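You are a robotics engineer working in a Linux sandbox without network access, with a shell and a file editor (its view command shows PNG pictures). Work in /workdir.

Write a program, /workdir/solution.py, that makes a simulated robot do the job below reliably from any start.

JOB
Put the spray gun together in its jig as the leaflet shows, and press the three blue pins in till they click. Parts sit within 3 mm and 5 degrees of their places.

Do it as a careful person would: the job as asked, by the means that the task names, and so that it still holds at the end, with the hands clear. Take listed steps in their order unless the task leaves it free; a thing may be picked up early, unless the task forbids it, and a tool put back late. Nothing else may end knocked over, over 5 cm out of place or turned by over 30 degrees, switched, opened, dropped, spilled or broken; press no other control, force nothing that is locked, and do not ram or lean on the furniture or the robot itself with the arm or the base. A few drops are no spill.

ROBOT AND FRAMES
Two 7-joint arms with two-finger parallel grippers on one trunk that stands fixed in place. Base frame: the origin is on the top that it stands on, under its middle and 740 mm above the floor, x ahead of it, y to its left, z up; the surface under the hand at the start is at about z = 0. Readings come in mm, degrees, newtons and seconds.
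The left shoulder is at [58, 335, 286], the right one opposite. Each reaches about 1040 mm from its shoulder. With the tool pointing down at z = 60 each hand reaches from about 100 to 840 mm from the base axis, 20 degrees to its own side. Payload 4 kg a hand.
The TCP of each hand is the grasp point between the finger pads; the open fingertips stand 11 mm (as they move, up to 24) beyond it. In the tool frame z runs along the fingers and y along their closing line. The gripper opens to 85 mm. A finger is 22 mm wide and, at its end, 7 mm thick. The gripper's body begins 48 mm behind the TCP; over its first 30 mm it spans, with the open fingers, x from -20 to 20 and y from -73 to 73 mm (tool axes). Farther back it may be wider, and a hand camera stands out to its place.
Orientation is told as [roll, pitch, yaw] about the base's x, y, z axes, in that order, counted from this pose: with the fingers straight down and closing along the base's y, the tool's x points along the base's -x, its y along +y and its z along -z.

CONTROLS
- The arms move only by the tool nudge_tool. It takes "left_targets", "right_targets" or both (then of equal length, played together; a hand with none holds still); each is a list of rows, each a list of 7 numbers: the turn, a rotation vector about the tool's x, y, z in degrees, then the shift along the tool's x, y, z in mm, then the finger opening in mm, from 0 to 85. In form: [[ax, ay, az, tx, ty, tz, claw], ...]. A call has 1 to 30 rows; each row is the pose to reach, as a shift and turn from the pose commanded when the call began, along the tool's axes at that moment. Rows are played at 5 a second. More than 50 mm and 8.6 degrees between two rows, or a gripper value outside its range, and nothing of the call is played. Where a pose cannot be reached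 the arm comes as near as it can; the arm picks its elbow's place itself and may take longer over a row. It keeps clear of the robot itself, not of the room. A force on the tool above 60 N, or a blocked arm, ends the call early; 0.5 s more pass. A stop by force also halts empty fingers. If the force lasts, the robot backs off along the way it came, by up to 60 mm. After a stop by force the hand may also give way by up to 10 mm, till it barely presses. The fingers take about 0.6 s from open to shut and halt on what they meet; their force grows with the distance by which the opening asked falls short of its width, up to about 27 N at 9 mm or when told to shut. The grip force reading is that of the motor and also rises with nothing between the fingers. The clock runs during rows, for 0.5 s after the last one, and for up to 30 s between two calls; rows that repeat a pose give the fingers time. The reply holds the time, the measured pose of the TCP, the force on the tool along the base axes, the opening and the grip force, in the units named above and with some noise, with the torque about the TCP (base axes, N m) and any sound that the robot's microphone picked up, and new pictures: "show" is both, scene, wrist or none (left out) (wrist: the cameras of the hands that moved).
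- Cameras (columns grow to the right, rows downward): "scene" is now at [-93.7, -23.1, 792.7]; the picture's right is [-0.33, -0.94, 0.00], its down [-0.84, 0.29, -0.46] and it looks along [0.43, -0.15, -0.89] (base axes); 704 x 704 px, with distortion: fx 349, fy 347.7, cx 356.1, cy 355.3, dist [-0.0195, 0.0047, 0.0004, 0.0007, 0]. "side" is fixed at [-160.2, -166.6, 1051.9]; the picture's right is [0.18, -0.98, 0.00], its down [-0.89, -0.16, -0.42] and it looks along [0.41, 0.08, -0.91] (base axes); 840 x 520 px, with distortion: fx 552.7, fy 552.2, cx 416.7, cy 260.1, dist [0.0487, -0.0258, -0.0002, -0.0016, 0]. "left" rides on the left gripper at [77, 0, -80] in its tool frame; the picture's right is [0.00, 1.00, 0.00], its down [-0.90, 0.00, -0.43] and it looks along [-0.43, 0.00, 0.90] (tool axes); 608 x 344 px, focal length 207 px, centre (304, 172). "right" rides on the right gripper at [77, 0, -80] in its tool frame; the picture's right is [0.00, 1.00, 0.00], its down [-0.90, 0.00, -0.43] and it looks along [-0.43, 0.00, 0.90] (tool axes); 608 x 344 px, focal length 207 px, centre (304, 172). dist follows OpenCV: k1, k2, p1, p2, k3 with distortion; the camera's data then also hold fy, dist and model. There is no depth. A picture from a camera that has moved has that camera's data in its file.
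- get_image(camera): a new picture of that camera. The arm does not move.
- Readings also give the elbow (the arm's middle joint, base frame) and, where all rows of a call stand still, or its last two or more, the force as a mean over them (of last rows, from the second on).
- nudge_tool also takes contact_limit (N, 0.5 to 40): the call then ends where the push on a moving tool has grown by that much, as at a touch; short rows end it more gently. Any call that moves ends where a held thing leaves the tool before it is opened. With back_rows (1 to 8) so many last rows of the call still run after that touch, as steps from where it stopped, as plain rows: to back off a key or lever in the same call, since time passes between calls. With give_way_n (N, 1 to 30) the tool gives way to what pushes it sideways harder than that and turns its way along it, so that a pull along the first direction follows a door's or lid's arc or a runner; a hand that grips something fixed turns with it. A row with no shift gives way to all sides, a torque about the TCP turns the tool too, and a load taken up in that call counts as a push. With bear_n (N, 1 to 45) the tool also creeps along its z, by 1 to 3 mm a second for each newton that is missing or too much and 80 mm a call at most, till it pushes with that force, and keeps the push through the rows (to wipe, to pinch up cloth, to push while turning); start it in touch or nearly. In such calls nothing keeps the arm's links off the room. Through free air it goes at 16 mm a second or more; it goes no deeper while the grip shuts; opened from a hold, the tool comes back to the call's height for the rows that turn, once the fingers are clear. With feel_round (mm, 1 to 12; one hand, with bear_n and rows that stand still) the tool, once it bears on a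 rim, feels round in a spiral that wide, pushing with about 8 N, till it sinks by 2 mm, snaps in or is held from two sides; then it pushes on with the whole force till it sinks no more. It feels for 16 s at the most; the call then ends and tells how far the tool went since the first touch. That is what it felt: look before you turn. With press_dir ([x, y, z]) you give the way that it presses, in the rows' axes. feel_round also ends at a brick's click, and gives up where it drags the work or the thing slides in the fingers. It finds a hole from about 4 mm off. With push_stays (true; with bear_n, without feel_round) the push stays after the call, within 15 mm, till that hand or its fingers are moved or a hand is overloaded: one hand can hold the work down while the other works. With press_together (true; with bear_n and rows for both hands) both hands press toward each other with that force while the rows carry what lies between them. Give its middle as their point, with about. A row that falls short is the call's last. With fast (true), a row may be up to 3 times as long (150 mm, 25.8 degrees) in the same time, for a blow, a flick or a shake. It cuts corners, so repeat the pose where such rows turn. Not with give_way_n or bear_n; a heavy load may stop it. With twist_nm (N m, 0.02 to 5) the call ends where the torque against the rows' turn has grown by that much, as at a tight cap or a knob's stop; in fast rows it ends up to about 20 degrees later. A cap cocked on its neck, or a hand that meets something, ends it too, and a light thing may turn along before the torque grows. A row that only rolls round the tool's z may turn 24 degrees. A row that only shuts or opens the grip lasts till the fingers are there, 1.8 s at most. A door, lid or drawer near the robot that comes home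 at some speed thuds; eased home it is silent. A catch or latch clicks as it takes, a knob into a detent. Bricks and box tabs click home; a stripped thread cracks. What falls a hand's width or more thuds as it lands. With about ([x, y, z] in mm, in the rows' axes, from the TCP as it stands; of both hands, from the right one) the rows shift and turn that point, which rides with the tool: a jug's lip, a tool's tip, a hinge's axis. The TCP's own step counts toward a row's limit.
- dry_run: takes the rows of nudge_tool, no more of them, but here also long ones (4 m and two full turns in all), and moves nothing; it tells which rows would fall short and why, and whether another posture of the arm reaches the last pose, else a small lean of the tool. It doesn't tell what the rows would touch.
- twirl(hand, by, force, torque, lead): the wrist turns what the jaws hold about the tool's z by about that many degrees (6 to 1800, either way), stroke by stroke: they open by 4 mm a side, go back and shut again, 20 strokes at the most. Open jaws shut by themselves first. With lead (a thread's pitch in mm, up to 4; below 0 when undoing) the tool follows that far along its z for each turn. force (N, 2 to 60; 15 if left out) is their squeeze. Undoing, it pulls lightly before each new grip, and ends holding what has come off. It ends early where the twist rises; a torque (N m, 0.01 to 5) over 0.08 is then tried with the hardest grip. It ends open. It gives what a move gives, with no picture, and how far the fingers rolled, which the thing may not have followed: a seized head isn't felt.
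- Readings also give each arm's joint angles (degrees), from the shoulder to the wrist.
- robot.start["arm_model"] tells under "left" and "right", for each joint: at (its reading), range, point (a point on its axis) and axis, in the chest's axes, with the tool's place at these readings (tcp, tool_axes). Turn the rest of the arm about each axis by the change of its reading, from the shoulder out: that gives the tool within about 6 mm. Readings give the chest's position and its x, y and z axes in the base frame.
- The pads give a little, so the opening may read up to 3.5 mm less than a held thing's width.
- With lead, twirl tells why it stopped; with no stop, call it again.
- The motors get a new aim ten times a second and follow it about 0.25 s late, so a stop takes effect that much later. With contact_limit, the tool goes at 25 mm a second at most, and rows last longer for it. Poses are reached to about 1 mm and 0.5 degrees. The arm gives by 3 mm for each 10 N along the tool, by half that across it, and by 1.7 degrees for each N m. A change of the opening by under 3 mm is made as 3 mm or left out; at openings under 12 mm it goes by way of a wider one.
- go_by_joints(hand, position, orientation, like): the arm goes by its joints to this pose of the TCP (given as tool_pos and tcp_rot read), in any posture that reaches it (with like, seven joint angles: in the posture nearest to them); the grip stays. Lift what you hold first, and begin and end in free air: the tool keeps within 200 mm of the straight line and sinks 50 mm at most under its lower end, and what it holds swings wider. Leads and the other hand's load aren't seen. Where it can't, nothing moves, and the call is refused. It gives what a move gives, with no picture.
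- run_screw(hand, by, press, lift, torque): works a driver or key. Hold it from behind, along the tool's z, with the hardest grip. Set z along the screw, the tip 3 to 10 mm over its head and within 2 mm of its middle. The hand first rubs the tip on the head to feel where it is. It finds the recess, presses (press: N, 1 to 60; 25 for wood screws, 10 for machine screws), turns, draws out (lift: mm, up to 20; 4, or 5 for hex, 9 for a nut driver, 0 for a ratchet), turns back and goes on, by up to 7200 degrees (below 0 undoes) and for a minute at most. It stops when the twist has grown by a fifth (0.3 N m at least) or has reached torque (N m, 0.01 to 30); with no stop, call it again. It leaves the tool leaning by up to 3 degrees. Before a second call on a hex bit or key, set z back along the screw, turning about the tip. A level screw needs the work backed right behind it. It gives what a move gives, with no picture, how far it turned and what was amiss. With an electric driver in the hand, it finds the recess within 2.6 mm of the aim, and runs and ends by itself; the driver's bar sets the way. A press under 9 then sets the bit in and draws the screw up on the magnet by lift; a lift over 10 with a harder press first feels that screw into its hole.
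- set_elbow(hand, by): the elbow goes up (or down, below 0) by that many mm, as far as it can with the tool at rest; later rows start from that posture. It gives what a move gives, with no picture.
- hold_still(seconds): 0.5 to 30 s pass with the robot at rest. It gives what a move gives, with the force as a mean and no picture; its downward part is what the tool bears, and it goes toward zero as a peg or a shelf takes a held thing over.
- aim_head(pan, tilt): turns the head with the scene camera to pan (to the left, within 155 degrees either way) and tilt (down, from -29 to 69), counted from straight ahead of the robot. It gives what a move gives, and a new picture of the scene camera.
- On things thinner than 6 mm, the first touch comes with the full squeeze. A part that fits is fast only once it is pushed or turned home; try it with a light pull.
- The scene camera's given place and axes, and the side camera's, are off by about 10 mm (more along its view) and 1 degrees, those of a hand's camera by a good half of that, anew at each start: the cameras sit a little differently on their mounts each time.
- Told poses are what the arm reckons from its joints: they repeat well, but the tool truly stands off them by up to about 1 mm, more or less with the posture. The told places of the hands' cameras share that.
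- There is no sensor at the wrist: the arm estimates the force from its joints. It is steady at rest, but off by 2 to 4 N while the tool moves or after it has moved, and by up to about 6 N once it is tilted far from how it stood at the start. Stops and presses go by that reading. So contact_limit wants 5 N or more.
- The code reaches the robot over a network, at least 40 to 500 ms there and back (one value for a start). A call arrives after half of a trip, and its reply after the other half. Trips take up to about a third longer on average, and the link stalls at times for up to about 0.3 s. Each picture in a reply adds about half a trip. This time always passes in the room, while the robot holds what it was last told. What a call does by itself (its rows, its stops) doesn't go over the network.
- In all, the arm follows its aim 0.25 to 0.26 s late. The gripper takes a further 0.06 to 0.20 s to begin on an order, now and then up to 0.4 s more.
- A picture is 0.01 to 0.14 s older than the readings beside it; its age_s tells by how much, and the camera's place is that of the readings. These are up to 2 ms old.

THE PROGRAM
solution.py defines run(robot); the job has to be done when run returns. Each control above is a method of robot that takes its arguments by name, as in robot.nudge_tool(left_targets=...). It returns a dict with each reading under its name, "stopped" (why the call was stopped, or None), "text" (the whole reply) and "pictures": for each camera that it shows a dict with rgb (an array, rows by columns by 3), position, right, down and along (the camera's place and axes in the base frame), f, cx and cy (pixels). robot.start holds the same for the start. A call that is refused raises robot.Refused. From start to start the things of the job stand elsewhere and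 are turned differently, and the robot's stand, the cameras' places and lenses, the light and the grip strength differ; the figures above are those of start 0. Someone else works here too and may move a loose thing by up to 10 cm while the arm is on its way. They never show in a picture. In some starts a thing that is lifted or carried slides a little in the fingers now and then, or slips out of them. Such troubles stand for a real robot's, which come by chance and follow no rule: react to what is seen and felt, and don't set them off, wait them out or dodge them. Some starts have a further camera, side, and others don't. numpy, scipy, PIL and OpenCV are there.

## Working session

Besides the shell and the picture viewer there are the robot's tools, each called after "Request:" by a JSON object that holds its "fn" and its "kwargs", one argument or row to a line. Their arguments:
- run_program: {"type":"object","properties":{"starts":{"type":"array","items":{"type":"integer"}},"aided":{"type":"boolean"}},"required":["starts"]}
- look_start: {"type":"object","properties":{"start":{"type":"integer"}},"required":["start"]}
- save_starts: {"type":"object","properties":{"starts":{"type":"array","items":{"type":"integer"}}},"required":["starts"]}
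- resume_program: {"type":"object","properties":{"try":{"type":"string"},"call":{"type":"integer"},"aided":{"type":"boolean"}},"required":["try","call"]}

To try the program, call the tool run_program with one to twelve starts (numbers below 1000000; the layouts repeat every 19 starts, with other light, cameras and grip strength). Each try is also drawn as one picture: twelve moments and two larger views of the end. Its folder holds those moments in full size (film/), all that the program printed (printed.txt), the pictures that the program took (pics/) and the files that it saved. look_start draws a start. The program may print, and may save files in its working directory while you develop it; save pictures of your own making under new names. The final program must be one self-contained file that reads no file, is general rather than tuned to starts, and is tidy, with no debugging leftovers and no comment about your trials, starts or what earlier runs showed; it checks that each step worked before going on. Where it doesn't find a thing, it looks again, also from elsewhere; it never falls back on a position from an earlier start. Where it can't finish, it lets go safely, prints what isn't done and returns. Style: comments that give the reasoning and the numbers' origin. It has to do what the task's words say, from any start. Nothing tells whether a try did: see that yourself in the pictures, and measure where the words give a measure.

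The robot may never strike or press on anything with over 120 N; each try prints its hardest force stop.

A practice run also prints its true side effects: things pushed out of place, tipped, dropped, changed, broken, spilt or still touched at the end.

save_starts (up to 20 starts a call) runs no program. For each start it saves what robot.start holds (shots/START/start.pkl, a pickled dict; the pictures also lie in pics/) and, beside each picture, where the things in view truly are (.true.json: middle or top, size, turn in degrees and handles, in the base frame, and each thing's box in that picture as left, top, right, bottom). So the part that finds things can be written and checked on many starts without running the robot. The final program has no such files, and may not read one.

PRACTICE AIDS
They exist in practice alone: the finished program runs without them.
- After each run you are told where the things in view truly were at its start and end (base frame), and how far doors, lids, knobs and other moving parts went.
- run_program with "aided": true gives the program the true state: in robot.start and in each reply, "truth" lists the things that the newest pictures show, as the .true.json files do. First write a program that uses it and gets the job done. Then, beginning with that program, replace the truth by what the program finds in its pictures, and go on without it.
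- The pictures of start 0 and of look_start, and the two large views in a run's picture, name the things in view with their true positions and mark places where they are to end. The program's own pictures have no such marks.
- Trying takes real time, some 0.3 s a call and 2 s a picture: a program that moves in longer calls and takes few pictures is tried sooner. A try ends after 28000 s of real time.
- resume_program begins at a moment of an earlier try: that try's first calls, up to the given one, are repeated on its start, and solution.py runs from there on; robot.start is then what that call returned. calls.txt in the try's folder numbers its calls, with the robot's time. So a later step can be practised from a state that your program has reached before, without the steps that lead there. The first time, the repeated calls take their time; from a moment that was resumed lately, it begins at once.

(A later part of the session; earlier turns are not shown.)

```bash
cd /workdir && wc -l src/*.py && cat src/a_head.py src/b_vision.py
```

```text
    73 src/a_head.py
   255 src/b_vision.py
   113 src/c_parts.py
   130 src/d_body.py
   120 src/e_room.py
   272 src/f_arm.py
   187 src/g_grips.py
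   238 src/h_station.py
   257 src/i_find.py
   552 src/j_job.py
  2197 total
import collections
import contextlib
import dataclasses
import functools
import itertools

import cv2
import numpy as np
from scipy import ndimage, optimize
from scipy.spatial.distance import cdist
from scipy.spatial.transform import Rotation

# ----------------------------------------------------------------------------
# Frames.  A pose is a 4 x 4 matrix; lengths are mm and angles degrees.
# ----------------------------------------------------------------------------

UP = np.array([0.0, 0.0, 1.0])
DOWN = np.diag([-1.0, 1.0, -1.0, 1.0])  # the tool at roll, pitch, yaw = 0


def frame(shift=(0, 0, 0), turn=(0, 0, 0)):
    """The pose with this shift and this rotation vector."""
    pose = np.eye(4)
    pose[:3, :3] = cv2.Rodrigues(np.radians(np.array(turn, float)))[0]
    pose[:3, 3] = shift
    return pose


def flat(x, y, yaw=0.0, z=0.0):
    """A level pose."""
    return frame((x, y, z), (0, 0, yaw))


def inverse(pose):
    back = np.eye(4)
    back[:3, :3] = pose[:3, :3].T
    back[:3, 3] = -pose[:3, :3].T @ pose[:3, 3]
    return back


def carry(pose, points):
    """Points of the pose's frame, in the outer frame."""
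    return np.asarray(points, float) @ pose[:3, :3].T + pose[:3, 3]


def shifted(pose, by):
    """The pose moved along the outer frame's axes."""
    return frame(by) @ pose


def about(point, shift, turn):
    """The motion that turns about the point and then shifts."""
    return frame(np.add(point, shift), turn) @ frame(np.negative(point))


def turn_of(pose):
    return Rotation.from_matrix(pose[:3, :3]).as_rotvec(degrees=True)


def yaw_of(pose):
    return float(np.degrees(np.arctan2(pose[1, 0], pose[0, 0])))


def apart(a, b):
    """The distance and the angle between two poses."""
    step = inverse(a) @ b
    return float(np.linalg.norm(step[:3, 3])), float(np.linalg.norm(turn_of(step)))


def unit(v):
    return v / np.maximum(np.linalg.norm(v, axis=-1, keepdims=True), 1e-9)


# ----------------------------------------------------------------------------
# Pictures, and the fit of a known shape to the edges in them.
# ----------------------------------------------------------------------------

BENCH_RGB = np.array([100.0, 120.0, 100.0])


class Camera:
    """A pinhole with OpenCV's distortion; size is the picture's (columns, rows)."""

    def __init__(self, pose, f, centre, size, dist=None):
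        self.pose, self.f, self.centre, self.size, self.dist = pose, f, centre, size, dist

    @property
    def eye(self):
        return self.pose[:3, 3]

    def depth(self, points):
        return (points - self.eye) @ self.pose[:3, 2]

    def project(self, points):
        local = (points - self.eye) @ self.pose[:3, :3]
        p = local[..., :2] / np.maximum(local[..., 2:], 1.0)
        if self.dist is not None:
            k1, k2, p1, p2, k3 = self.dist
            p = np.clip(p, -1.6, 1.6)  # outside the picture the polynomial folds back
            x, y = p[..., 0], p[..., 1]
            r2 = x * x + y * y
            k = 1 + r2 * (k1 + r2 * (k2 + r2 * k3))
            p = np.stack([x * k + 2 * p1 * x * y + p2 * (r2 + 2 * x * x),
                          y * k + 2 * p2 * x * y + p1 * (r2 + 2 * y * y)], -1)
        return np.clip(p * self.f + self.centre, -2e4, 2e4)

    def on_plane(self, pixels, z):
        """Where these pixels' rays meet the level z; far away for rays that miss it."""
        p = (np.asarray(pixels, float) - self.centre) / self.f
        if self.dist is not None:
            p = cv2.undistortPoints(p.reshape(-1, 1, 2), np.eye(3),
                                    np.array(self.dist)).reshape(p.shape)
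        rays = p @ self.pose[:3, :2].T + self.pose[:3, 2]
        return self.eye + rays * (z - self.eye[2]) / np.minimum(rays[..., 2:], -1e-3)

    def inside(self, pixels, margin=3):
        return ((pixels > margin) & (pixels < self.size - 1 - margin)).all(-1)

    def mask(self, shape, pose, margin=0):
        """The pixels that the shape covers, and those within margin pixels of them."""
        covered = np.zeros(self.size[::-1], np.uint8)
        for piece in shape.pieces:
            corners = carry(pose, piece)
            if self.depth(corners).max() > 0:
                corners = np.int32(np.round(self.project(corners) * 16))
                cv2.fillConvexPoly(covered, cv2.convexHull(corners), 1, shift=4)
        for rings in shape.faces:
            rings = [np.int32(np.round(self.project(carry(pose, r)) * 16)) for r in rings]
            cv2.fillPoly(covered, rings, 1, shift=4)
        return cv2.dilate(covered, np.ones((2 * margin + 1,) * 2)) if margin else covered


def told_pose(picture):
    axes = np.array([picture["right"], picture["down"], picture["along"]], float).T
    return frame(picture["position"], Rotation.from_matrix(axes).as_rotvec(degrees=True))


class View(Camera):
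    """A picture, with the pose of its camera; gains takes out the colour cast."""

    def __init__(self, picture, pose, gains=1.0):
        self.rgb = np.float32(picture["rgb"][..., :3] * gains)
        # The told centre counts from the picture's corner, OpenCV's from a pixel's middle.
        super().__init__(pose, np.array([picture["f"], picture.get("fy") or picture["f"]]),
                         np.array([picture["cx"], picture["cy"]]) - 0.5,
                         np.array(self.rgb.shape[1::-1]), picture.get("dist"))
        self.hidden = np.zeros(self.rgb.shape[:2], np.uint8)  # where the robot is in the way

    def colours(self):
        """The classes of pixels.  Logs of ratios don't change in a shadow; 0 is the bench."""
        rgb = cv2.GaussianBlur(self.rgb, (0, 0), 0.6)
        log = np.log(rgb + 6) - np.log(BENCH_RGB + 6)
        red, blue, light = log[..., 0] - log[..., 1], log[..., 2] - log[..., 1], rgb.mean(2)
        green = red + 0.3 * blue < 0.07  # daylight trades a little red for blue
        brass = (red < 0.5) & (blue < -0.35)
        # A spring's turns are thin, bright and grey, and 7 px apart at the most.
        turns = (morph(log[..., 2], cv2.MORPH_TOPHAT, 7) > 0.22) & (abs(red - blue) < 0.4) & (light > 60)
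        return {name: np.float32(pixels) for name, pixels in {
            "bench": green & (abs(blue - red) < 0.28) & (red > -0.15) & (light > 20),
            "red": (red > 0.55) & (blue > -0.2),
            "blue": blue - red > 0.35,
            "yellow": brass,
            "metal": np.maximum(brass, 0.7 * ~green),  # brass, with steel as a weaker sign
            "wood": (red > 0.24) & (red < 0.5) & (blue > -0.38) & (blue < -0.05),
            "dark": ~green & (light < 108) & (abs(red - blue) < 0.22),
            "white": ~green & (light > 110) & (abs(red - blue) < 0.25),
            "coil": morph(morph(turns, cv2.MORPH_CLOSE, 9), cv2.MORPH_OPEN, 5),
        }.items()}

    def seen(self, points):
        """The pixels of these points, and which of them are in open view."""
        pixels = self.project(points)
        free = sample(self.hidden, pixels, cv2.INTER_NEAREST) == 0
        return pixels, free & self.inside(pixels) & (self.depth(points) > 0)


def colour_gains(picture):
    """The factors that turn this camera's green of the bench into BENCH_RGB."""
    view = View(picture, told_pose(picture))
    ahead = box(np.arange(100, 600, 8), np.arange(-300, 300, 8), (0,))
    pixels, seen = view.seen(ahead)
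    rgb = sample(cv2.blur(view.rgb, (5, 5)), pixels[seen]) + 3
    green = np.log(rgb[:, 1]) - np.log(rgb[:, ::2]).mean(1)
    return BENCH_RGB / (np.median(rgb[green >= min(0.12, np.quantile(green, 0.8))], 0) - 3)


def morph(image, operation, size):
    return cv2.morphologyEx(np.float32(image), operation,
                            cv2.getStructuringElement(cv2.MORPH_ELLIPSE, (size, size)))


def sample(image, pixels, how=cv2.INTER_LINEAR):
    """The image at an array of pixel places."""
    if not pixels.size:
        return np.zeros(pixels.shape[:-1] + image.shape[2:], image.dtype)
    grid = np.float32(pixels).reshape(len(pixels), -1, 2)
    values = cv2.remap(image, grid, None, how, borderMode=cv2.BORDER_REPLICATE)
    return values.reshape(pixels.shape[:-1] + image.shape[2:])


def outline(view, shape, pose, spacing=2.5):
    """Points of the shape on its silhouette, with the outward normals in the picture."""
    points, normals = [], []
    for piece in shape.pieces:
        pixels = view.project(carry(pose, piece))
        hull = cv2.convexHull(np.float32(pixels), returnPoints=False).ravel()
        after = np.roll(hull, -1)
        sides = pixels[after] - pixels[hull]
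        lengths = np.linalg.norm(sides, axis=1)
        ends = np.cumsum(lengths)
        along = np.arange(spacing / 2, min(ends[-1], 3000), spacing)
        k = np.searchsorted(ends, along)
        share = (1 - (ends[k] - along) / lengths[k])[:, None]
        points.append(piece[hull[k]] * (1 - share) + piece[after[k]] * share)
        normals.append(unit(sides[k])[:, ::-1] * [1, -1])
    points, normals = np.vstack(points), np.vstack(normals)
    pixels = view.project(carry(pose, points))
    # What counts is an edge with the shape on one side only, for 3 px each way.
    own = view.mask(shape, pose)
    keep = view.inside(pixels)
    for step, wanted in ((1.6, 0), (3.0, 0), (-1.2, 1)):
        keep &= sample(own, pixels + step * normals, cv2.INTER_NEAREST) == wanted
    return points[keep], normals[keep]


def find_edges(image, tint, pixels, normals, reach):
    """The strongest step along each normal, to a tenth of a pixel, and its height.

    The step is a fall of rgb @ tint going outward, or with no tint any change of colour.
    """
    steps = np.arange(-reach - 1.5, reach + 1.6, 0.5)
    line = pixels[:, None] + steps[:, None] * normals[:, None]
    beside = (normals[:, ::-1] * [1, -1])[:, None]
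    rgb = sum(sample(image, line + k * beside, cv2.INTER_CUBIC) for k in (-1, 0, 1)) / 3
    fall = (rgb[:, :-4] + rgb[:, 1:-3] - rgb[:, 3:-1] - rgb[:, 4:]) / 2
    fall = np.linalg.norm(fall, axis=2) if tint is None else fall @ tint
    best = np.argmax(fall[:, 1:-1], axis=1) + 1
    a, b, c = (fall[np.arange(len(best)), best + k] for k in (-1, 0, 1))
    vertex = np.clip(0.5 * (a - c) / np.minimum(a - 2 * b + c, -1e-6), -1, 1)
    offset = steps[2:-2][best] + 0.5 * vertex
    return pixels + offset[:, None] * normals, np.where((b >= a) & (b >= c), b, 0)


def fit(targets, sigma, reaches=(6, 4, 2.5, 2, 2)):
    """Least-squares fit of shapes to the edges of their pictures.

    A target is (view, shape, place, hidden): place(x) is the shape's pose for the
    unknowns x, which start at zero and stray by about sigma; hidden masks pixels
    that must not be used.  Returns x and, for each target, the number of silhouette
    points in sight and the share of them that lie within a pixel of an edge.
    """
    sigma = np.array(sigma, float)
    x = np.zeros(len(sigma))
    for reach in reaches:
        matches = []
        for view, shape, place, hidden in targets:
            pose = place(x)
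            points, normals = outline(view, shape, pose)
            pixels = view.project(carry(pose, points))
            free = sample(hidden, pixels, cv2.INTER_NEAREST) == 0
            points, normals, pixels = points[free], normals[free], pixels[free]
            edges, height = find_edges(view.rgb, shape.tint, pixels, normals, reach)
            good = height > shape.least_step
            matches.append((points[good], normals[good], edges[good], len(points)))

        def misses(x):
            return [((view.project(carry(place(x), points)) - edges) * normals).sum(1)
                    for (view, _, place, _), (points, normals, edges, _) in zip(targets, matches)]

        now = np.concatenate(misses(x))
        slope = np.stack([(np.concatenate(misses(x + 0.01 * e)) - now) / 0.01
                          for e in np.eye(len(x))], 1)
        step = np.zeros(len(x))
        for scale in reach * np.array([1, 0.5, 0.3, 0.2, 0.2]):
            # Neighbouring points share their errors, so each counts as 0.6 px unsure.
            weight = 1 / (1 + ((now + slope @ step) / scale) ** 2) ** 2 / 0.6 ** 2
            normal = slope.T @ (slope * weight[:, None]) + np.diag(sigma ** -2)
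            step = -np.linalg.solve(normal, slope.T @ (weight * now) + x / sigma ** 2)
        x = x + step
    counts = [match[3] for match in matches]
    shares = [float((np.abs(m) < 1).sum() / max(n, 1)) for m, n in zip(misses(x), counts)]
    return x, counts, shares


def search(view, shape, rest, backdrop="bench", wanted=lambda spot: True):
    """Where the shape may lie as in the pose rest, by its colour: (score, pose), best first.

    Round each blob of the colour, the picture is redrawn as if the camera looked straight
    down, so that the shape's image only shifts as it moves, and matched in every heading.
    The score is the share of the image that has the colour, times the share of a narrow
    ring round it that is backdrop (None: any other colour).  What is out of sight counts
    as 0.35.
    """
    corners = carry(rest, shape.corners)
    middle = (corners.min(0) + corners.max(0)) / 2
    extent = np.linalg.norm((corners - middle)[:, :2], axis=1).max()
    colour = view.colours[shape.colour] * (1 - view.hidden)
    backdrop = view.colours[backdrop] if backdrop else 1 - view.colours[shape.colour]
    _, _, stats, centres = cv2.connectedComponentsWithStats(np.uint8(colour))
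    finds = []
    for area, spot in zip(stats[1:, 4], view.on_plane(centres[1:], middle[2])):
        height, far = view.eye[2] - spot[2], np.linalg.norm(spot - view.eye)
        area *= (view.depth(spot) / view.f[0]) ** 2 * view.depth(spot) / height
        if not 0.07 < area / shape.area < 6 or far > min(3 * height, 1400) or not wanted(spot):
            continue
        cell = (extent + 10 * far / height) / 30
        plan = Camera(frame(view.eye, (180, 0, 0)), height / cell,
                      65 - (spot - view.eye)[:2] * [1, -1] / cell, np.array([131, 131]))
        pixels, seen = view.seen(plan.on_plane(np.dstack(np.mgrid[:131, :131][::-1]), spot[2]))
        own, behind = (np.float32(np.where(seen, sample(image, pixels), 0.35))
                       for image in (colour, backdrop))
        if (behind[35:96, 35:96] > 0.5).mean() < 0.08:
            continue

        def match(yaw):
            pose = flat(*spot[:2], yaw) @ frame(-middle * [1, 1, 0]) @ rest
            image = np.float32(plan.mask(shape, pose)[30:101, 30:101])
            inner, outer = (cv2.dilate(image, np.ones((k, k))) for k in (3, 7))
            ring = outer - inner
            score = (cv2.matchTemplate(own, image / image.sum(), cv2.TM_CCORR)
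                     * cv2.matchTemplate(behind, ring / ring.sum(), cv2.TM_CCORR))
            _, top, _, (column, row) = cv2.minMaxLoc(score)
            return top, yaw, shifted(pose, ((column - 30) * cell, (30 - row) * cell, 0))

        rough = max(map(match, range(0, 360, 9)))[1]
        finds.append(max(map(match, rough + np.arange(-4.5, 5, 1.5)))[::2])
    return sorted(finds, key=lambda find: -find[0])
```

```bash
cd /workdir && cat src/c_parts.py src/d_body.py
```

```text
# ----------------------------------------------------------------------------
# The kit.  Sizes are measured from hand-camera pictures of the parts.  Each part's
# frame is parallel to the gun's when it is in place: the muzzle points along -x,
# the grip hangs along -y, z = 0 is the bench and the origin the jig's middle.
# ----------------------------------------------------------------------------


class Shape:
    """A union of convex pieces, each given by its corners, and of flat faces.

    colour names its class of pixels; rgb @ tint falls by least_step or more at its edge.
    """

    def __init__(self, pieces, colour=None, tint=None, least_step=8, faces=()):
        self.pieces, self.faces = pieces, faces
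        self.colour, self.least_step = colour, least_step
        self.tint = None if tint is None else np.float32(tint)
        self.corners = np.vstack(pieces)
        self.middle = (self.corners.min(0) + self.corners.max(0)) / 2
        self.size = np.ptp(self.corners, axis=0).max()

    def top(self, pose):
        return carry(pose, self.corners)[:, 2].max()

    def area(self):
        """Seen from above, in square mm."""
        above = Camera(frame((0, 0, 1e4), (180, 0, 0)), 1e4, 250, np.array([500, 500]))
        return float(above.mask(self, np.eye(4)).sum())


def lift(xy, z):
    return np.c_[xy, np.full(len(xy), z)]


def circle(x, y, radius):
    angles = np.arange(20) * np.pi / 10
    return np.c_[x + radius * np.cos(angles), y + radius * np.sin(angles)]


def bar(a, b, radius, z0, z1):
    """An upright bar with round ends at a and b."""
    rim = np.vstack([circle(*a, radius), circle(*b, radius)])
    return np.vstack([lift(rim, z0), lift(rim, z1)])


def box(xs, ys, zs):
    return np.array([(x, y, z) for x in xs for y in ys for z in zs], float)


def rod(x, y, heading, profile):
    """A level turned piece from (x, y, 0) on; profile holds (distance, radius)."""
    rings = [np.c_[np.full(20, along), circle(0, 0, radius)] for along, radius in profile]
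    return carry(flat(x, y, heading), np.vstack(rings))


def slab(polygons, profile, *look):
    """A plate with windows; profile holds (inset of the edge, z)."""
    def inset(corners, by):
        normals = unit(np.roll(corners, -1, 0) - corners)[:, ::-1] * [-1, 1]
        mitre = normals + np.roll(normals, 1, 0)
        return corners + by * mitre / (mitre * normals).sum(1)[:, None]

    faces = [[lift(inset(p, by), z) for p in polygons] for by, z in profile]
    walls = [np.array([face[j][i] for face in faces for i in (k - 1, k)])
             for j, p in enumerate(polygons) for k in range(len(p))]
    return Shape(walls, *look, faces=faces)


OUTLINE = np.array([(-92.9, 89.0), (-92.5, 47.5), (-62.6, 45.1), (-51.9, 32.2), (-34.2, -67.1),
                    (-15.6, -91.5), (51.9, -91.5), (95.1, -82.3), (71.4, 30.4), (75.0, 75.1),
                    (59.0, 91.2)])
WINDOW = np.array([(-39.2, 28.3), (26.8, 28.3), (46.5, -67.6), (-22.2, -67.6)])
POCKET = np.array([(-33.2, 48.7), (-8.3, 48.7), (-8.3, 61.5), (-33.2, 61.5)])  # 14.5 high
CATCH_POST, TRIGGER_POST = (35.2, -79.0), (1.2, 42.4)
PIN_HOLES = [(-72.9, 58.1), (63.2, 63.3), (79.1, -67.0)]
FLOOR, RIM = 10.0, 20.0  # of the shell
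LEVER, TOP = 29.0, 34.0  # the tops of catch and trigger on their posts; those of posts and cover

PLATE = Shape([box((-106.7, 106.7), (-102.7, 102.7), (0, 6))], "white", (1, 0, 0), 20)
SHELL = slab([OUTLINE, WINDOW], [(1, 6), (0, 7), (0, RIM)], "dark", (-1, -1, -1), 60)
GUN = slab([OUTLINE, WINDOW], [(1, 6), (0, 7), (0, 33), (1, TOP)], "dark", (-1, -1, -1), 60)
# The shell as the fingers meet it: its floor; the pocket; its walls, bosses, ribs and trigger
# guard; and its posts.
RELIEF = [slab([OUTLINE, WINDOW], [(0, FLOOR)]),
          Shape([bar((-34, y), (-10, y), 1, 0, 17) for y in (48, 62)]),
          Shape(slab([OUTLINE, WINDOW], [(2.5, 0), (0, RIM)]).pieces
                + [bar(hole, hole, 5, 0, RIM) for hole in PIN_HOLES]
                + [bar((x, a), (x, b), 1, 0, RIM) for x, a, b in ((-34, 48, 62), (21, 60, 68), (53, 55, 80))]
                + [bar((-45, 26), (-28, -66), 5, 0, RIM)]),
          Shape([bar(post, post, 2.5, 0, TOP) for post in (CATCH_POST, TRIGGER_POST)])]
COVER = slab([OUTLINE, WINDOW], [(0, 0), (0, 13), (1, 14)], "dark", (0.8, -2, 0.8), 10)
LABEL = Shape([box((-50.4, 20.4), (64.0, 80.6), (14,))], "white", (1, 1, 1), 60)
CATCH = Shape([bar((0, 0), (0, 0), 7.1, 0, 19), bar((0, 0), (-4.6, 26), 4.5, 0.5, 18.5),
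               bar((0, 0), (-17, 0), 4, 0.5, 18.5)], "yellow", (1, 0, -1), 20)
BLADE = [(0, 14), (0, 0), (-4, -37.5), (-2.2, -81.4), (2.7, -119.2)]
TRIGGER = Shape([bar((0, 0), (0, 0), 8.5, 0, 19)]
                + [bar(a, b, 6, 0, 19) for a, b in zip(BLADE, BLADE[1:])], "red", (1, -1, 0), 20)
# The valve's origin is the middle of its brass block, a pin's the top of its head.
TUBES = [(-137.9, 8.5, 180.0), (25.8, -164.35, -80.2)]
NOZZLES = [rod(*end, profile) for end in TUBES for profile in
           ([(0, 8.4), (1, 9.35), (7.4, 9.35), (8.4, 8.4)], [(8.4, 7.1), (18.4, 7.1), (19.4, 6.1)])]
PIPES = Shape([rod(*end, [(-length, 6), (0, 6)]) for end, length in zip(TUBES, (125, 152))])
VALVE = Shape([box((-13.5, 13.5), (-14.7, 14.7), (-9.4, 9.4))] + NOZZLES + PIPES.pieces, "metal")
# Steel and the sides of the block mirror what is round them; these edges are the clean ones.
BRASS = Shape([box((-13.5, 13.5), (-14.7, 14.7), (9.4,))] + NOZZLES, "yellow", (1, 0, -1), 20)
PIN = Shape([rod(0, 0, 0, [(0, 4.35), (1.4, 5.75), (9, 5.75)]),
             rod(0, 0, 0, [(5, 2.4), (25, 2.4), (26.8, 1.2)])], "blue", (-1, 0, 1), 15)
STUB = Shape([PIN.pieces[0], rod(0, 0, 0, [(5, 2.4), (18, 2.4)])], "blue")  # what shows over a hole
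BLOCK = Shape([box((-54.75, 54.75), (-37.75, 37.75), (0, 20))], "wood", (1, -0.75, 0), 12)
SPRING = Shape([rod(0, 0, 0, [(-11.5, 4.8), (11.5, 4.8)])], "coil")  # as it shows; it is 25 x 11


# ----------------------------------------------------------------------------
# The robot's body: the gripper's shape, and the arm's kinematics.
# ----------------------------------------------------------------------------

LENS = frame((77, 0, -80), (0, -25.5, 0)) @ flat(0, 0, 90)  # the hand camera, as it is told
# Balls (x, y, z, radius) round the stand's foot, its bracket and its pole, which leans back.
STAND = np.array([(0, 0, 20, 45), (35, 0, 75, 34)]
                 + [(-0.25 * z, 0, 70 + z, 26) for z in range(0, 560, 25)], float)
# The robot keeps its links about 25 mm off the pole, and finds no way round behind it.
KEEP_OFF = np.vstack([STAND + np.outer(6 + STAND[:, 2] / 25, (0, 0, 0, 1)),
                      [(-200, 0, z, 100) for z in range(60, 480, 95)]])


def tip_beyond(opening):
    """How far the fingertips stand beyond the TCP: from 11 mm open to 24 mm shut."""
    return 24 - 13 * (max(opening, 0) / 85) ** 2.3


def fingers(opening):
    """The pads (22 x 7 x 37.5 mm) and the links behind them, in the tool frame."""
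    half, tip = max(opening, 0) / 2, tip_beyond(opening)
    pieces = []
    for side in (1, -1):
        pieces.append(box((-11, 11), side * (half + np.array([0, 7])), (tip - 37.5, tip)))
        pieces.append(box((-10, 10), side * (half + np.array([3, 12])), (tip - 37.5, tip - 9)))
        pieces.append(np.vstack([
            box((-14, 14), side * (half + np.array([0, 15])), (tip - 37.5,)),
            box((-20, 20), side * np.array([0, min(half + 52, 73)]), (-78,)),
            box((-20, 20), side * np.array([half / 2, min(half + 45, 73)]), (-48,))]))
    return Shape(pieces)


@functools.lru_cache
def hand_points(opening):
    """Points on the skin of the fingers, the gripper's body and the camera, in the tool frame."""
    def cage(xs, ys, zs, step):
        axes = [np.linspace(a, b, int(abs(b - a) / step) + 2) for a, b in (xs, ys, zs)]
        return box(*axes)

    half, tip = opening / 2, tip_beyond(opening)
    points = [cage((45, 95), (-50, 50), (-110, -70), 22), cage((-32, 32), (-32, 32), (-85, -85), 22)]
    for side in (1, -1):
        points.append(cage((-11, 11), side * (half + np.array([0, 7])), (tip, tip), 4))
        points.append(cage((-11, 11), side * (half + np.array([0, 7])), (tip - 30, tip - 10), 12))
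        points.append(cage((-14, 14), [side * (half + 15)] * 2, [tip - 37.5] * 2, 15))
        points.append(cage((-20, 20), (0, side * min(half + 48, 73)), (-78, -48), 31))
    return np.unique(np.vstack(points), axis=0)


# The open hand, with the way that its fingertips take as they close.
SWEEP = np.vstack([hand_points(85)] + [hand_points(k)[hand_points(k)[:, 2] > 15][::2] for k in (60, 35)])


def balls_shape(balls):
    """Rows of (x, y, z, radius) as a Shape."""
    rays = box(*[(-1, 0, 1)] * 3)
    return Shape([ball[:3] + ball[3] * unit(rays) for ball in balls])


class Chain:
    """An arm as a ball joint, an elbow and a ball joint; good to about 10 mm.

    Its seven joints turn about z, y, z, y, z, y, z; the signs are those of arm_model's axes.
    """

    SIGNS = {"left": [-1, 1, 1, 1, 1, 1, 1], "right": [1, 1, -1, 1, -1, 1, -1]}
    SWIVELS = np.radians(np.arange(-80, 81, 10))  # of the elbow, from its highest place

    def __init__(self, start, side):
        model = start["arm_model"][side]
        points = np.array(model["point"] + [model["tcp"]]) + start["chest position"]
        self.shoulder = np.array([*points[0, :2], points[1, 2]])
        self.links = np.linalg.norm(np.diff(points[1::2], axis=0), axis=1)
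        self.low, self.high = np.array(model["range"]).T
        self.signs = np.array(self.SIGNS[side])
        self.column = np.array([(*self.shoulder[:2], z, 52) for z in range(20, 300, 45)])

    def forward(self, joints):
        """For rows of joint angles: the tool's poses, and balls round the moving links."""
        angles = np.atleast_2d(joints) * self.signs
        upper = Rotation.from_euler("ZYZ", angles[:, :3], degrees=True)
        lower = upper * Rotation.from_euler("Y", angles[:, 3:4], degrees=True)
        hand = lower * Rotation.from_euler("ZYZ", angles[:, 4:] + [0, 0, 180], degrees=True)
        at, balls = np.tile(self.shoulder, (len(angles), 1)), []
        # Balls stand so far along each link; the last 110 mm are the gripper's.
        for link, length, spots, radius in zip(
                (upper, lower, hand), self.links,
                (np.arange(0, 1, 0.125), np.arange(0, 1, 0.15), np.arange(0, 0.65, 0.16)),
                (52, 48, 42)):
            step = link.apply(UP) * length
            balls += [np.c_[at + share * step, np.full(len(at), radius)] for share in spots]
            at = at + step
        poses = np.tile(np.eye(4), (len(at), 1, 1))
        poses[:, :3, :3], poses[:, :3, 3] = hand.as_matrix(), at
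        return poses, np.stack(balls, 1)

    def postures(self, pose):
        """The joint angles that give this pose, for each swivel; none if it is too far."""
        upper, lower, hand = self.links
        span = pose[:3, 3] - hand * pose[:3, 2] - self.shoulder
        length = np.linalg.norm(span)
        bend = (length ** 2 - upper ** 2 - lower ** 2) / (2 * upper * lower)
        if abs(bend) >= 1:
            return np.zeros((0, 7))
        along = span / length
        above = unit(UP - along * along[2])
        foot = (upper ** 2 - lower ** 2 + length ** 2) / (2 * length)
        elbows = foot * along + np.sqrt(upper ** 2 - foot ** 2) * (
            np.outer(np.cos(self.SWIVELS), above)
            + np.outer(np.sin(self.SWIVELS), np.cross(along, above)))
        hinge = unit(np.cross(elbows, span))
        first, second = (np.stack([np.cross(hinge, z), hinge, z], 2)
                         for z in (unit(elbows), unit(span - elbows)))

        def euler(m):
            return [np.arctan2(m[:, 1, 2], m[:, 0, 2]), np.arccos(np.clip(m[:, 2, 2], -1, 1)),
                    np.arctan2(m[:, 2, 1], -m[:, 2, 0])]

        wrist = second.transpose(0, 2, 1) @ (pose[:3, :3] * [-1, -1, 1])
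        angles = [*euler(first), np.full(len(elbows), np.arccos(bend)), *euler(wrist)]
        return np.degrees(angles).T * self.signs

    def body(self, joints):
        """Balls round the whole arm, with its gripper and camera."""
        (pose,), (balls,) = self.forward(joints)
        hand = np.array([(0, 35, -60, 45), (0, -35, -60, 45), (0, 35, -10, 35), (0, -35, -10, 35),
                         (65, 25, -95, 40), (65, -25, -95, 40)], float)
        return np.vstack([self.column, balls, np.c_[carry(pose, hand[:, :3]), hand[:, 3]]])
```

```bash
cd /workdir && cat src/e_room.py src/f_arm.py
```

```text
# ----------------------------------------------------------------------------
# What is in the way: a map of the bench, and heights over it.
# ----------------------------------------------------------------------------

LOOSE = 22.0  # no loose part is higher; one may have been put anywhere
CASTING = 60.0  # the height of the pump's manifold, which belongs to another job
PUMP = 110.0  # that of the pump with its studs
CELL = 2.0
CORNER = np.array([-220.0, -860.0])  # the map spans both arms' reach
GRID = box(np.arange(CORNER[0], 1100, CELL), np.arange(CORNER[1], 860, CELL), (0,))
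GRID = GRID.reshape(660, 860, 3)
# A camera so far up that its pixels are the map's cells.
PLAN = Camera(frame((0, 0, 1e5), 180 * unit([1, 1, 0])), 1e5 / CELL, -CORNER[::-1] / CELL,
              np.array(GRID.shape[1::-1]))


def cells(points, size=CELL):
    """The map's rows and columns under these points."""
    index = np.round((np.asarray(points)[..., :2] - CORNER) / size).astype(int)
    last = np.array(GRID.shape[:2]) * CELL // size - 1
    return tuple(np.moveaxis(np.clip(index, 0, last.astype(int)), -1, 0))


def distance_to(chosen):
    return CELL * cv2.distanceTransform(np.uint8(~chosen), cv2.DIST_L2, 5)


class Bench:
    """Which cells have been seen, which were green when last seen, and which ever were.

    A picture also shows as taken the cells that lie behind a thing.  So only cells that
    were never green can hold something tall; on the others a loose part may lie.
    """

    def __init__(self):
        self.seen, self.bare, self.low = np.zeros((3, *GRID.shape[:2]), bool)

    def take_in(self, view, radius=np.inf, without=None):
        """Enter a picture, within radius of its camera; without masks a thing to leave out."""
        green = view.colours["bench"]
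        if without is not None:
            green = np.maximum(green, without)
        near = np.linalg.norm(GRID[..., :2] - view.eye[:2], axis=2) < radius
        window = np.ix_(near.any(1), near.any(0))
        pixels, seen = view.seen(GRID[window])
        bare = cv2.medianBlur(np.uint8(sample(green, pixels) > 0.5), 3) > 0
        # The robot's mask is rough: what isn't green just beside it may be the robot too.
        seen &= near[window] & (bare | (sample(cv2.dilate(view.hidden, np.ones((41, 41))), pixels) == 0))
        self.bare[window] = np.where(seen, bare, self.bare[window])
        self.low[window] |= seen & bare
        self.seen[window] |= seen

    def heights(self, jig, slabs):
        """The greatest likely height of each cell; slabs holds (shape, pose) of known things.

        A thing is taken to be as high as a loose part at its edge, and to rise from there
        by 2.1 in 1, as a leaflet on its stand does, to a little above the leaflet's 265 mm.
        What is over 100 mm wide rises from its front edge alone: a leaflet's sides are
        sheer.  What is narrower, but wider than a loose part's 34 mm, is a casting with
        sheer sides and lugs.  Cells never seen take after the nearest seen one, or hold
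        the pump, unless the robot's stand hides them.  A wall may stand where the bench
        ends, or else just behind the leaflets' stands.
        """
        known = np.any([PLAN.mask(shape, pose, 12) for shape, pose in slabs], 0)
        low = known | (morph(self.low, cv2.MORPH_OPEN, 7) > 0)  # a print has green specks
        inward = distance_to(low)
        tall = distance_to(morph(self.seen & ~self.low & ~low, cv2.MORPH_OPEN, 5) > 0) < inward
        wide = cv2.morphologyEx(np.uint8(tall), cv2.MORPH_OPEN, np.ones((51, 51)))
        run, depth = wide.copy(), np.zeros_like(inward)
        for step in range(4, 128, 4):
            shift = np.c_[np.eye(2), step / CELL * jig[1::-1, 1]]
            run &= cv2.warpAffine(wide, shift, wide.shape[::-1], flags=cv2.INTER_NEAREST)
            depth += 4 * run
        taken = self.seen & ~self.bare
        heights = np.where(tall, np.minimum(LOOSE + 2.1 * np.maximum(inward, depth), 280), LOOSE * taken)
        heights = np.where(self.bare, tall * cv2.dilate(heights * ~self.bare, np.ones((9, 9))), heights)
        bulky = (morph(taken & ~known, cv2.MORPH_OPEN, 17) > 0) & (distance_to(wide > 0) > 60)
        heights = np.maximum(heights, CASTING * (distance_to(taken & (distance_to(bulky) < 40)) < 6))
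        unseen = (distance_to(self.seen | known) > 12) & (np.linalg.norm(GRID, axis=2) > 130)
        heights = np.maximum(heights, PUMP * unseen)
        for shape, pose in slabs:
            heights[PLAN.mask(shape, pose) > 0] = shape.top(pose)
        across, behind = np.moveaxis((GRID[..., :2] - jig[:2, 3]) @ jig[:2, :2], -1, 0)
        heights[behind > min(np.quantile(behind[low & (abs(across) < 700)], 0.995), 360)] = 2000
        return cv2.dilate(np.float32(heights), np.ones((3, 3)))  # a cell to spare


class Room:
    """Heights over the bench, and balls round the parts of the robot that stand still."""

    def __init__(self, heights, balls):
        self.balls, self.close = balls, heights
        self.wide = cv2.dilate(heights, np.ones((11, 11)))
        self.wide[self.wide > 0] += 8
        # The lowest place for the middle of a link 55 mm in radius, on a 10 mm grid.
        square = 55.0 ** 2 - ((10 * np.mgrid[-5:6, -5:6]) ** 2).sum(0)
        self.under_links = ndimage.grey_dilation(
            self.close[::5, ::5], footprint=square > 0, structure=np.sqrt(np.abs(square)))

    def off_robot(self, points):
        gaps = cdist(points[..., :3].reshape(-1, 3), self.balls[:, :3]) - self.balls[:, 3]
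        return gaps.min(1).reshape(points.shape[:-1])

    def rub(self, points):
        """About the number of points inside things, plus a little for those near them.

        A loose part may be brushed aside; points that meet anything higher count fivefold.
        """
        where, z, off = cells(points), points[..., 2], self.off_robot(points)
        inside, near = ((np.clip(np.maximum(heights[where] - z, margin - off), 0, 6)
                         * np.where(z > 30, 5, 1)).sum(-1) / 6
                        for heights, margin in ((self.close, 4), (self.wide, 16)))
        return inside + 0.01 * near

    def headroom(self, balls):
        """The least clearance in each row of balls."""
        return np.minimum(balls[..., 2] - self.under_links[cells(balls, 10)],
                          self.off_robot(balls) - balls[..., 3] - 8).min(-1)


# ----------------------------------------------------------------------------
# Moving an arm.
# ----------------------------------------------------------------------------

JUMP = 60  # degrees; no joint turns that far between two neighbouring poses of a smooth path


class Mishap(Exception):
    """A step didn't go as meant; it can be tried again."""

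    weight = 1  # how many of a part's tries it uses up


class Missing(Mishap):
    """A search of the whole bench has come to nothing."""

    weight = 4


class Refusal(Mishap):
    """A move can't be made, or not to its end, though nothing was touched."""


def tool_pose(place, yaw, lean=0.0):
    """The tool pointing down, its camera toward yaw; lean tips the fingers toward that side."""
    return flat(*place[:2], yaw + 180, place[2]) @ frame(turn=(0, lean, 0)) @ DOWN


def heading_and_lean(pose):
    """The tool's turn, split into a turn about the upright and a tilt before it."""
    x, y, z, w = Rotation.from_matrix((pose @ DOWN)[:3, :3]).as_quat()
    heading = np.degrees(2 * np.arctan2(z, w))
    return heading, turn_of(flat(0, 0, -heading) @ pose @ DOWN)


class Arm:
    """One arm with its hand and camera."""

    def __init__(self, station, side):
        self.station, self.side = station, side
        self.chain = Chain(station.reply, side)
        self.aim, self.opening = self.pose, 85.0  # as last commanded
        self.mount = None  # the camera's true place in its told one, once it is measured
        self.load = None  # (shape, pose in the tool frame) of what the hand holds

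    def reading(self, name):
        return np.array(self.station.reply[f"{self.side}_{name}"], float)

    @property
    def pose(self):
        turn = Rotation.from_euler("xyz", self.reading("tcp_rot"), degrees=True)
        return frame(self.reading("tool_pos"), turn.as_rotvec(degrees=True)) @ DOWN

    @property
    def joints(self):
        return self.reading("joint angles")

    @property
    def gap(self):
        return float(self.reading("finger_gap"))

    def skin(self):
        """Points round the hand and its load, in the tool frame."""
        points = hand_points(5 * round(self.gap / 5))
        if self.load:
            shape, held = self.load
            points = np.vstack([points, carry(held, shape.corners[::3])])
        return points

    def strain(self, joints, room):
        """A cost for each posture: near a joint's end, a singular point or an obstacle."""
        if not len(joints):
            return np.zeros(0)
        slack = np.minimum(joints - self.chain.low, self.chain.high - joints)
        slack[:, 3] = np.minimum(slack[:, 3] + 3, joints[:, 3] - 18)  # a straight elbow is weak
        balls = self.chain.forward(joints)[1]
        headroom = room.headroom(balls[:, 3:])  # the first three balls are the shoulder's own
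        sunk = (self.chain.shoulder[2] + self.chain.links[0] - balls[:, 8, 2]) / 200
        cost = ((np.maximum(22 - slack, 0) / 9) ** 2).sum(1) + sunk ** 2
        cost += (np.maximum(18 - np.abs(joints[:, [1, 5]]), 0) / 12).sum(1) ** 2
        cost += np.maximum(25 - headroom, 0) / 12
        return np.where((slack.min(1) > 5) & (headroom > 0), cost, np.inf)

    def cost(self, pose, room, points, above=0):
        """How bad the best way is to stand in this pose; points are the hand's skin.

        What is lower than the level above doesn't count as an obstacle.
        """
        rub = room.rub(np.maximum(carry(pose, points), (-np.inf, -np.inf, above)))
        if rub > 20:
            return np.inf
        return 2 * rub + self.strain(self.chain.postures(pose), room).min(initial=np.inf)

    def paths(self, goal, room):
        """Rows of poses from here to the goal, the low and straight ones first.

        The others bend round the shoulder, or away from what stands behind the jig.  The
        tool turns the short way, or as the joints would take it, or the long way; or it
        does all of its turning at one end.
        """
        start, shoulder = self.pose, complex(*self.chain.shoulder[:2])
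        (heading, lean), (last_heading, last_lean) = map(heading_and_lean, (start, goal))
        a, b = (complex(*pose[:2, 3]) - shoulder for pose in (start, goal))
        back = complex(*self.station.jig[:2, 1])
        ways = [lambda t: a + (b - a) * t, lambda t: a * (b / a) ** t,
                lambda t: a + (b - a) * t - 90 * np.sqrt(4 * t * (1 - t)) * back]

        def shares(angle):
            return np.linspace(0, 1, int(max(abs(b - a) / 45, angle / 18, 2)) + 2)

        def turning(turn):
            return np.array([flat(0, 0, heading + t * turn) @ frame(turn=lean + t * (last_lean - lean)) @ DOWN
                             for t in shares(max(abs(turn), np.linalg.norm(last_lean - lean)))])

        short = (last_heading - heading + 180) % 360 - 180
        turns = [turning(short), turning(short - np.copysign(360, short))]
        rows = list(itertools.product(turns, ways))
        for row in turns:
            first, last = np.repeat(row[[0, -1], None], len(row), 1)
            rows += [(np.vstack([row, last]), lambda t: ways[0](np.maximum(2 * t - 1, 0))),
                     (np.vstack([first, row]), lambda t: ways[0](np.minimum(2 * t, 1)))]
        ends = self.chain.postures(goal)
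        if len(ends):
            change = ends - self.joints
            change = change[np.argmin(self.strain(ends, room) + abs(change).max(1) / 100)]
            swung = self.chain.forward(self.joints + np.outer(shares(abs(change).max()), change))[0]
            rows[3:3] = [(swung, ways[0]), (swung, None)]
        for rise, (row, way) in itertools.product((0, 50, 130, 240), rows):
            row, t = row.copy(), np.linspace(0, 1, len(row))
            if way:
                row[:, 0, 3], row[:, 1, 3] = (shoulder + way(t)).real, (shoulder + way(t)).imag
            row[:, 2, 3] = start[2, 3] + t * (goal[2, 3] - start[2, 3]) + rise
            steps = np.linspace(0, rise, 1 + round(rise / 48))
            yield np.array([shifted(start, z * UP) for z in steps] + list(row[1:-1])
                           + [shifted(goal, z * UP) for z in steps[::-1]])

    def thread(self, poses, room):
        """The cheapest unbroken row of postures through the poses (Viterbi), and its cost."""
        layers, choices, total = [self.joints[None]], [], np.zeros(1)
        for k, pose in enumerate(poses[1:], 2):
            postures = self.chain.postures(pose)
            if not len(postures):
                return None, np.inf
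            jump = np.abs(postures[:, None] - layers[-1]).max(2)
            step = total + (jump / 40) ** 2 + 60 * (jump > JUMP)
            weight = 2.0 if k == len(poses) else 0.15  # the hand works at the end
            total = step.min(1) + weight * self.strain(postures, room)
            layers.append(postures)
            choices.append(step.argmin(1))
        picks = [total.argmin()]
        for choice in choices[::-1]:
            picks.insert(0, choice[picks[0]])
        return [layer[k] for layer, k in zip(layers, picks)], total.min()

    def swing(self, start, first, last, room, rubs):
        """Whether the straight way between two postures is as free as one with these rubs.

        start is the tool's pose in the first of them.
        """
        shares = np.linspace(0, 1, 4 + int(np.abs(last - first).max() / 5))[:, None]
        poses, balls = self.chain.forward(first + shares * (last - first))
        poses[:, :3, 3] += (1 - shares) * (start[:3, 3] - poses[0, :3, 3])
        places = poses[:, :3, 3]
        ends = places[[0, -1], 2]
        # go_by_joints would make a detour of its own for a wide or a deep swing, and a
        # load is kept low so that it can't fall far.
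        stray = np.linalg.norm(places - places[0] - shares * (places[-1] - places[0]), axis=1)
        if (stray.max() > 130 or places[:, 2].min() < ends.min() - 25
                or (self.load and places[:, 2].max() > ends.max() + 25)
                or room.headroom(balls[1:, 3:]).min() < -15):
            return False
        skin = self.skin()
        own = np.array([room.rub(carry(pose, skin)) for pose in poses])
        return own.max() < rubs.max() + 0.1 and own.mean() < rubs.mean() + 0.03

    def hop(self, pose, posture):
        """One move by the joints; tells whether the robot took the order."""
        turn = Rotation.from_matrix((pose @ DOWN)[:3, :3])
        try:
            self.station.call("go_by_joints", hand=self.side, position=pose[:3, 3].tolist(),
                              orientation=turn.as_euler("xyz", degrees=True).tolist(),
                              like=posture.tolist())
        except Refusal:
            return False
        self.arrive(pose)
        try:
            self.check(pose, 8)
        finally:
            if self.station.reply["stopped"]:  # it may have met what the map lacks: rise off that
                self.nudge((shifted(self.aim, 50 * UP), self.opening, 12))
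        return True

    def route(self, goal, room):
        """The best of the paths: its poses, its postures, and how much the hand rubs in each."""
        skin, routes = self.skin(), []
        for order, poses in enumerate(self.paths(goal, room)):
            rubs = np.array([room.rub(carry(pose, skin)) for pose in poses])
            extra = rubs.max() - max(rubs[0], rubs[-1]) + rubs[1:-1].mean()
            postures, cost = self.thread(poses, room) if extra < 3 + rubs[0] else (None, np.inf)
            if cost == np.inf:
                continue
            # Where a joint has to unwind, the hand swings off the path.  Unless that swing
            # is known to be free, it is the last choice, and only high over the bench.
            for k, (a, b) in enumerate(itertools.pairwise(postures)):
                if np.abs(b - a).max() > JUMP and not self.swing(poses[k], a, b, room, rubs[k:k + 2]):
                    cost += 100 if poses[k:k + 2, 2, 3].min() > 230 else np.inf
            routes.append((cost + 40 * extra + 0.4 * order, poses, postures, rubs))
            if cost < 25 and extra < 0.05:
                break
        cost, *best = min(routes, key=lambda route: route[0], default=[np.inf])
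        if cost == np.inf:
            raise Refusal("the arm finds no free way")
        return best

    def follow(self, room, poses, postures, rubs):
        """Go along a route, in as few joint moves as keep clear of the room."""
        here = 0
        while here < len(poses) - 1:
            for k in range(len(poses) - 1, here, -1):
                free = k == here + 1 or self.swing(self.pose, self.joints, postures[k], room,
                                                   rubs[here:k + 1])
                if free and self.hop(poses[k], postures[k]):
                    break
            else:
                self.glide(poses[k])
            here = k

    def travel(self, goal):
        """Go through free air to the goal; failing that, by way of an upright pose over it."""
        room = self.station.room(self, passing=True)
        try:
            self.follow(room, *self.route(goal, room))
        except Refusal:
            with contextlib.suppress(Refusal):
                upright = flat(*goal[:2, 3], heading_and_lean(goal)[0], goal[2, 3] + 80) @ DOWN
                self.follow(room, *self.route(upright, room))
            self.follow(room, *self.route(goal, room))

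    def check(self, goal, within):
        if self.station.reply["stopped"]:
            raise Mishap(self.station.reply["stopped"].split(";")[0])
        if apart(self.pose, goal)[0] > within:
            raise Refusal("a move fell short")

    def nudge(self, *legs, **options):
        """Go along straight legs, each (goal, opening, mm a row); tells what stopped the move."""
        rows, last = [], self.aim
        for goal, opening, stride in legs:
            step = inverse(last) @ goal
            distance, angle = apart(last, goal)
            for share in np.linspace(0, 1, int(max(distance / stride, angle / 6)) + 2)[1:]:
                row = inverse(self.aim) @ last @ frame(share * step[:3, 3], share * turn_of(step))
                rows.append([*turn_of(row).tolist(), *row[:3, 3].tolist(), float(np.clip(opening, 0, 85))])
            last, self.opening = goal, opening
        reply = self.station.call("nudge_tool", **{self.side + "_targets": rows + rows[-1:]}, **options)
        self.arrive(last)
        return reply["stopped"]

    def arrive(self, goal):
        """Rows count from the commanded pose: the goal, unless the arm ended elsewhere."""
        missed = self.station.reply["stopped"] or apart(self.pose, goal)[0] > 3
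        self.aim = self.pose if missed else goal

    def glide(self, goal, opening=None, stride=25):
        """A short straight move that should meet nothing."""
        self.nudge((goal, self.opening if opening is None else opening, stride))
        self.check(goal, 4)

    def set_fingers(self, opening):
        self.nudge((self.aim, opening, 1))
```

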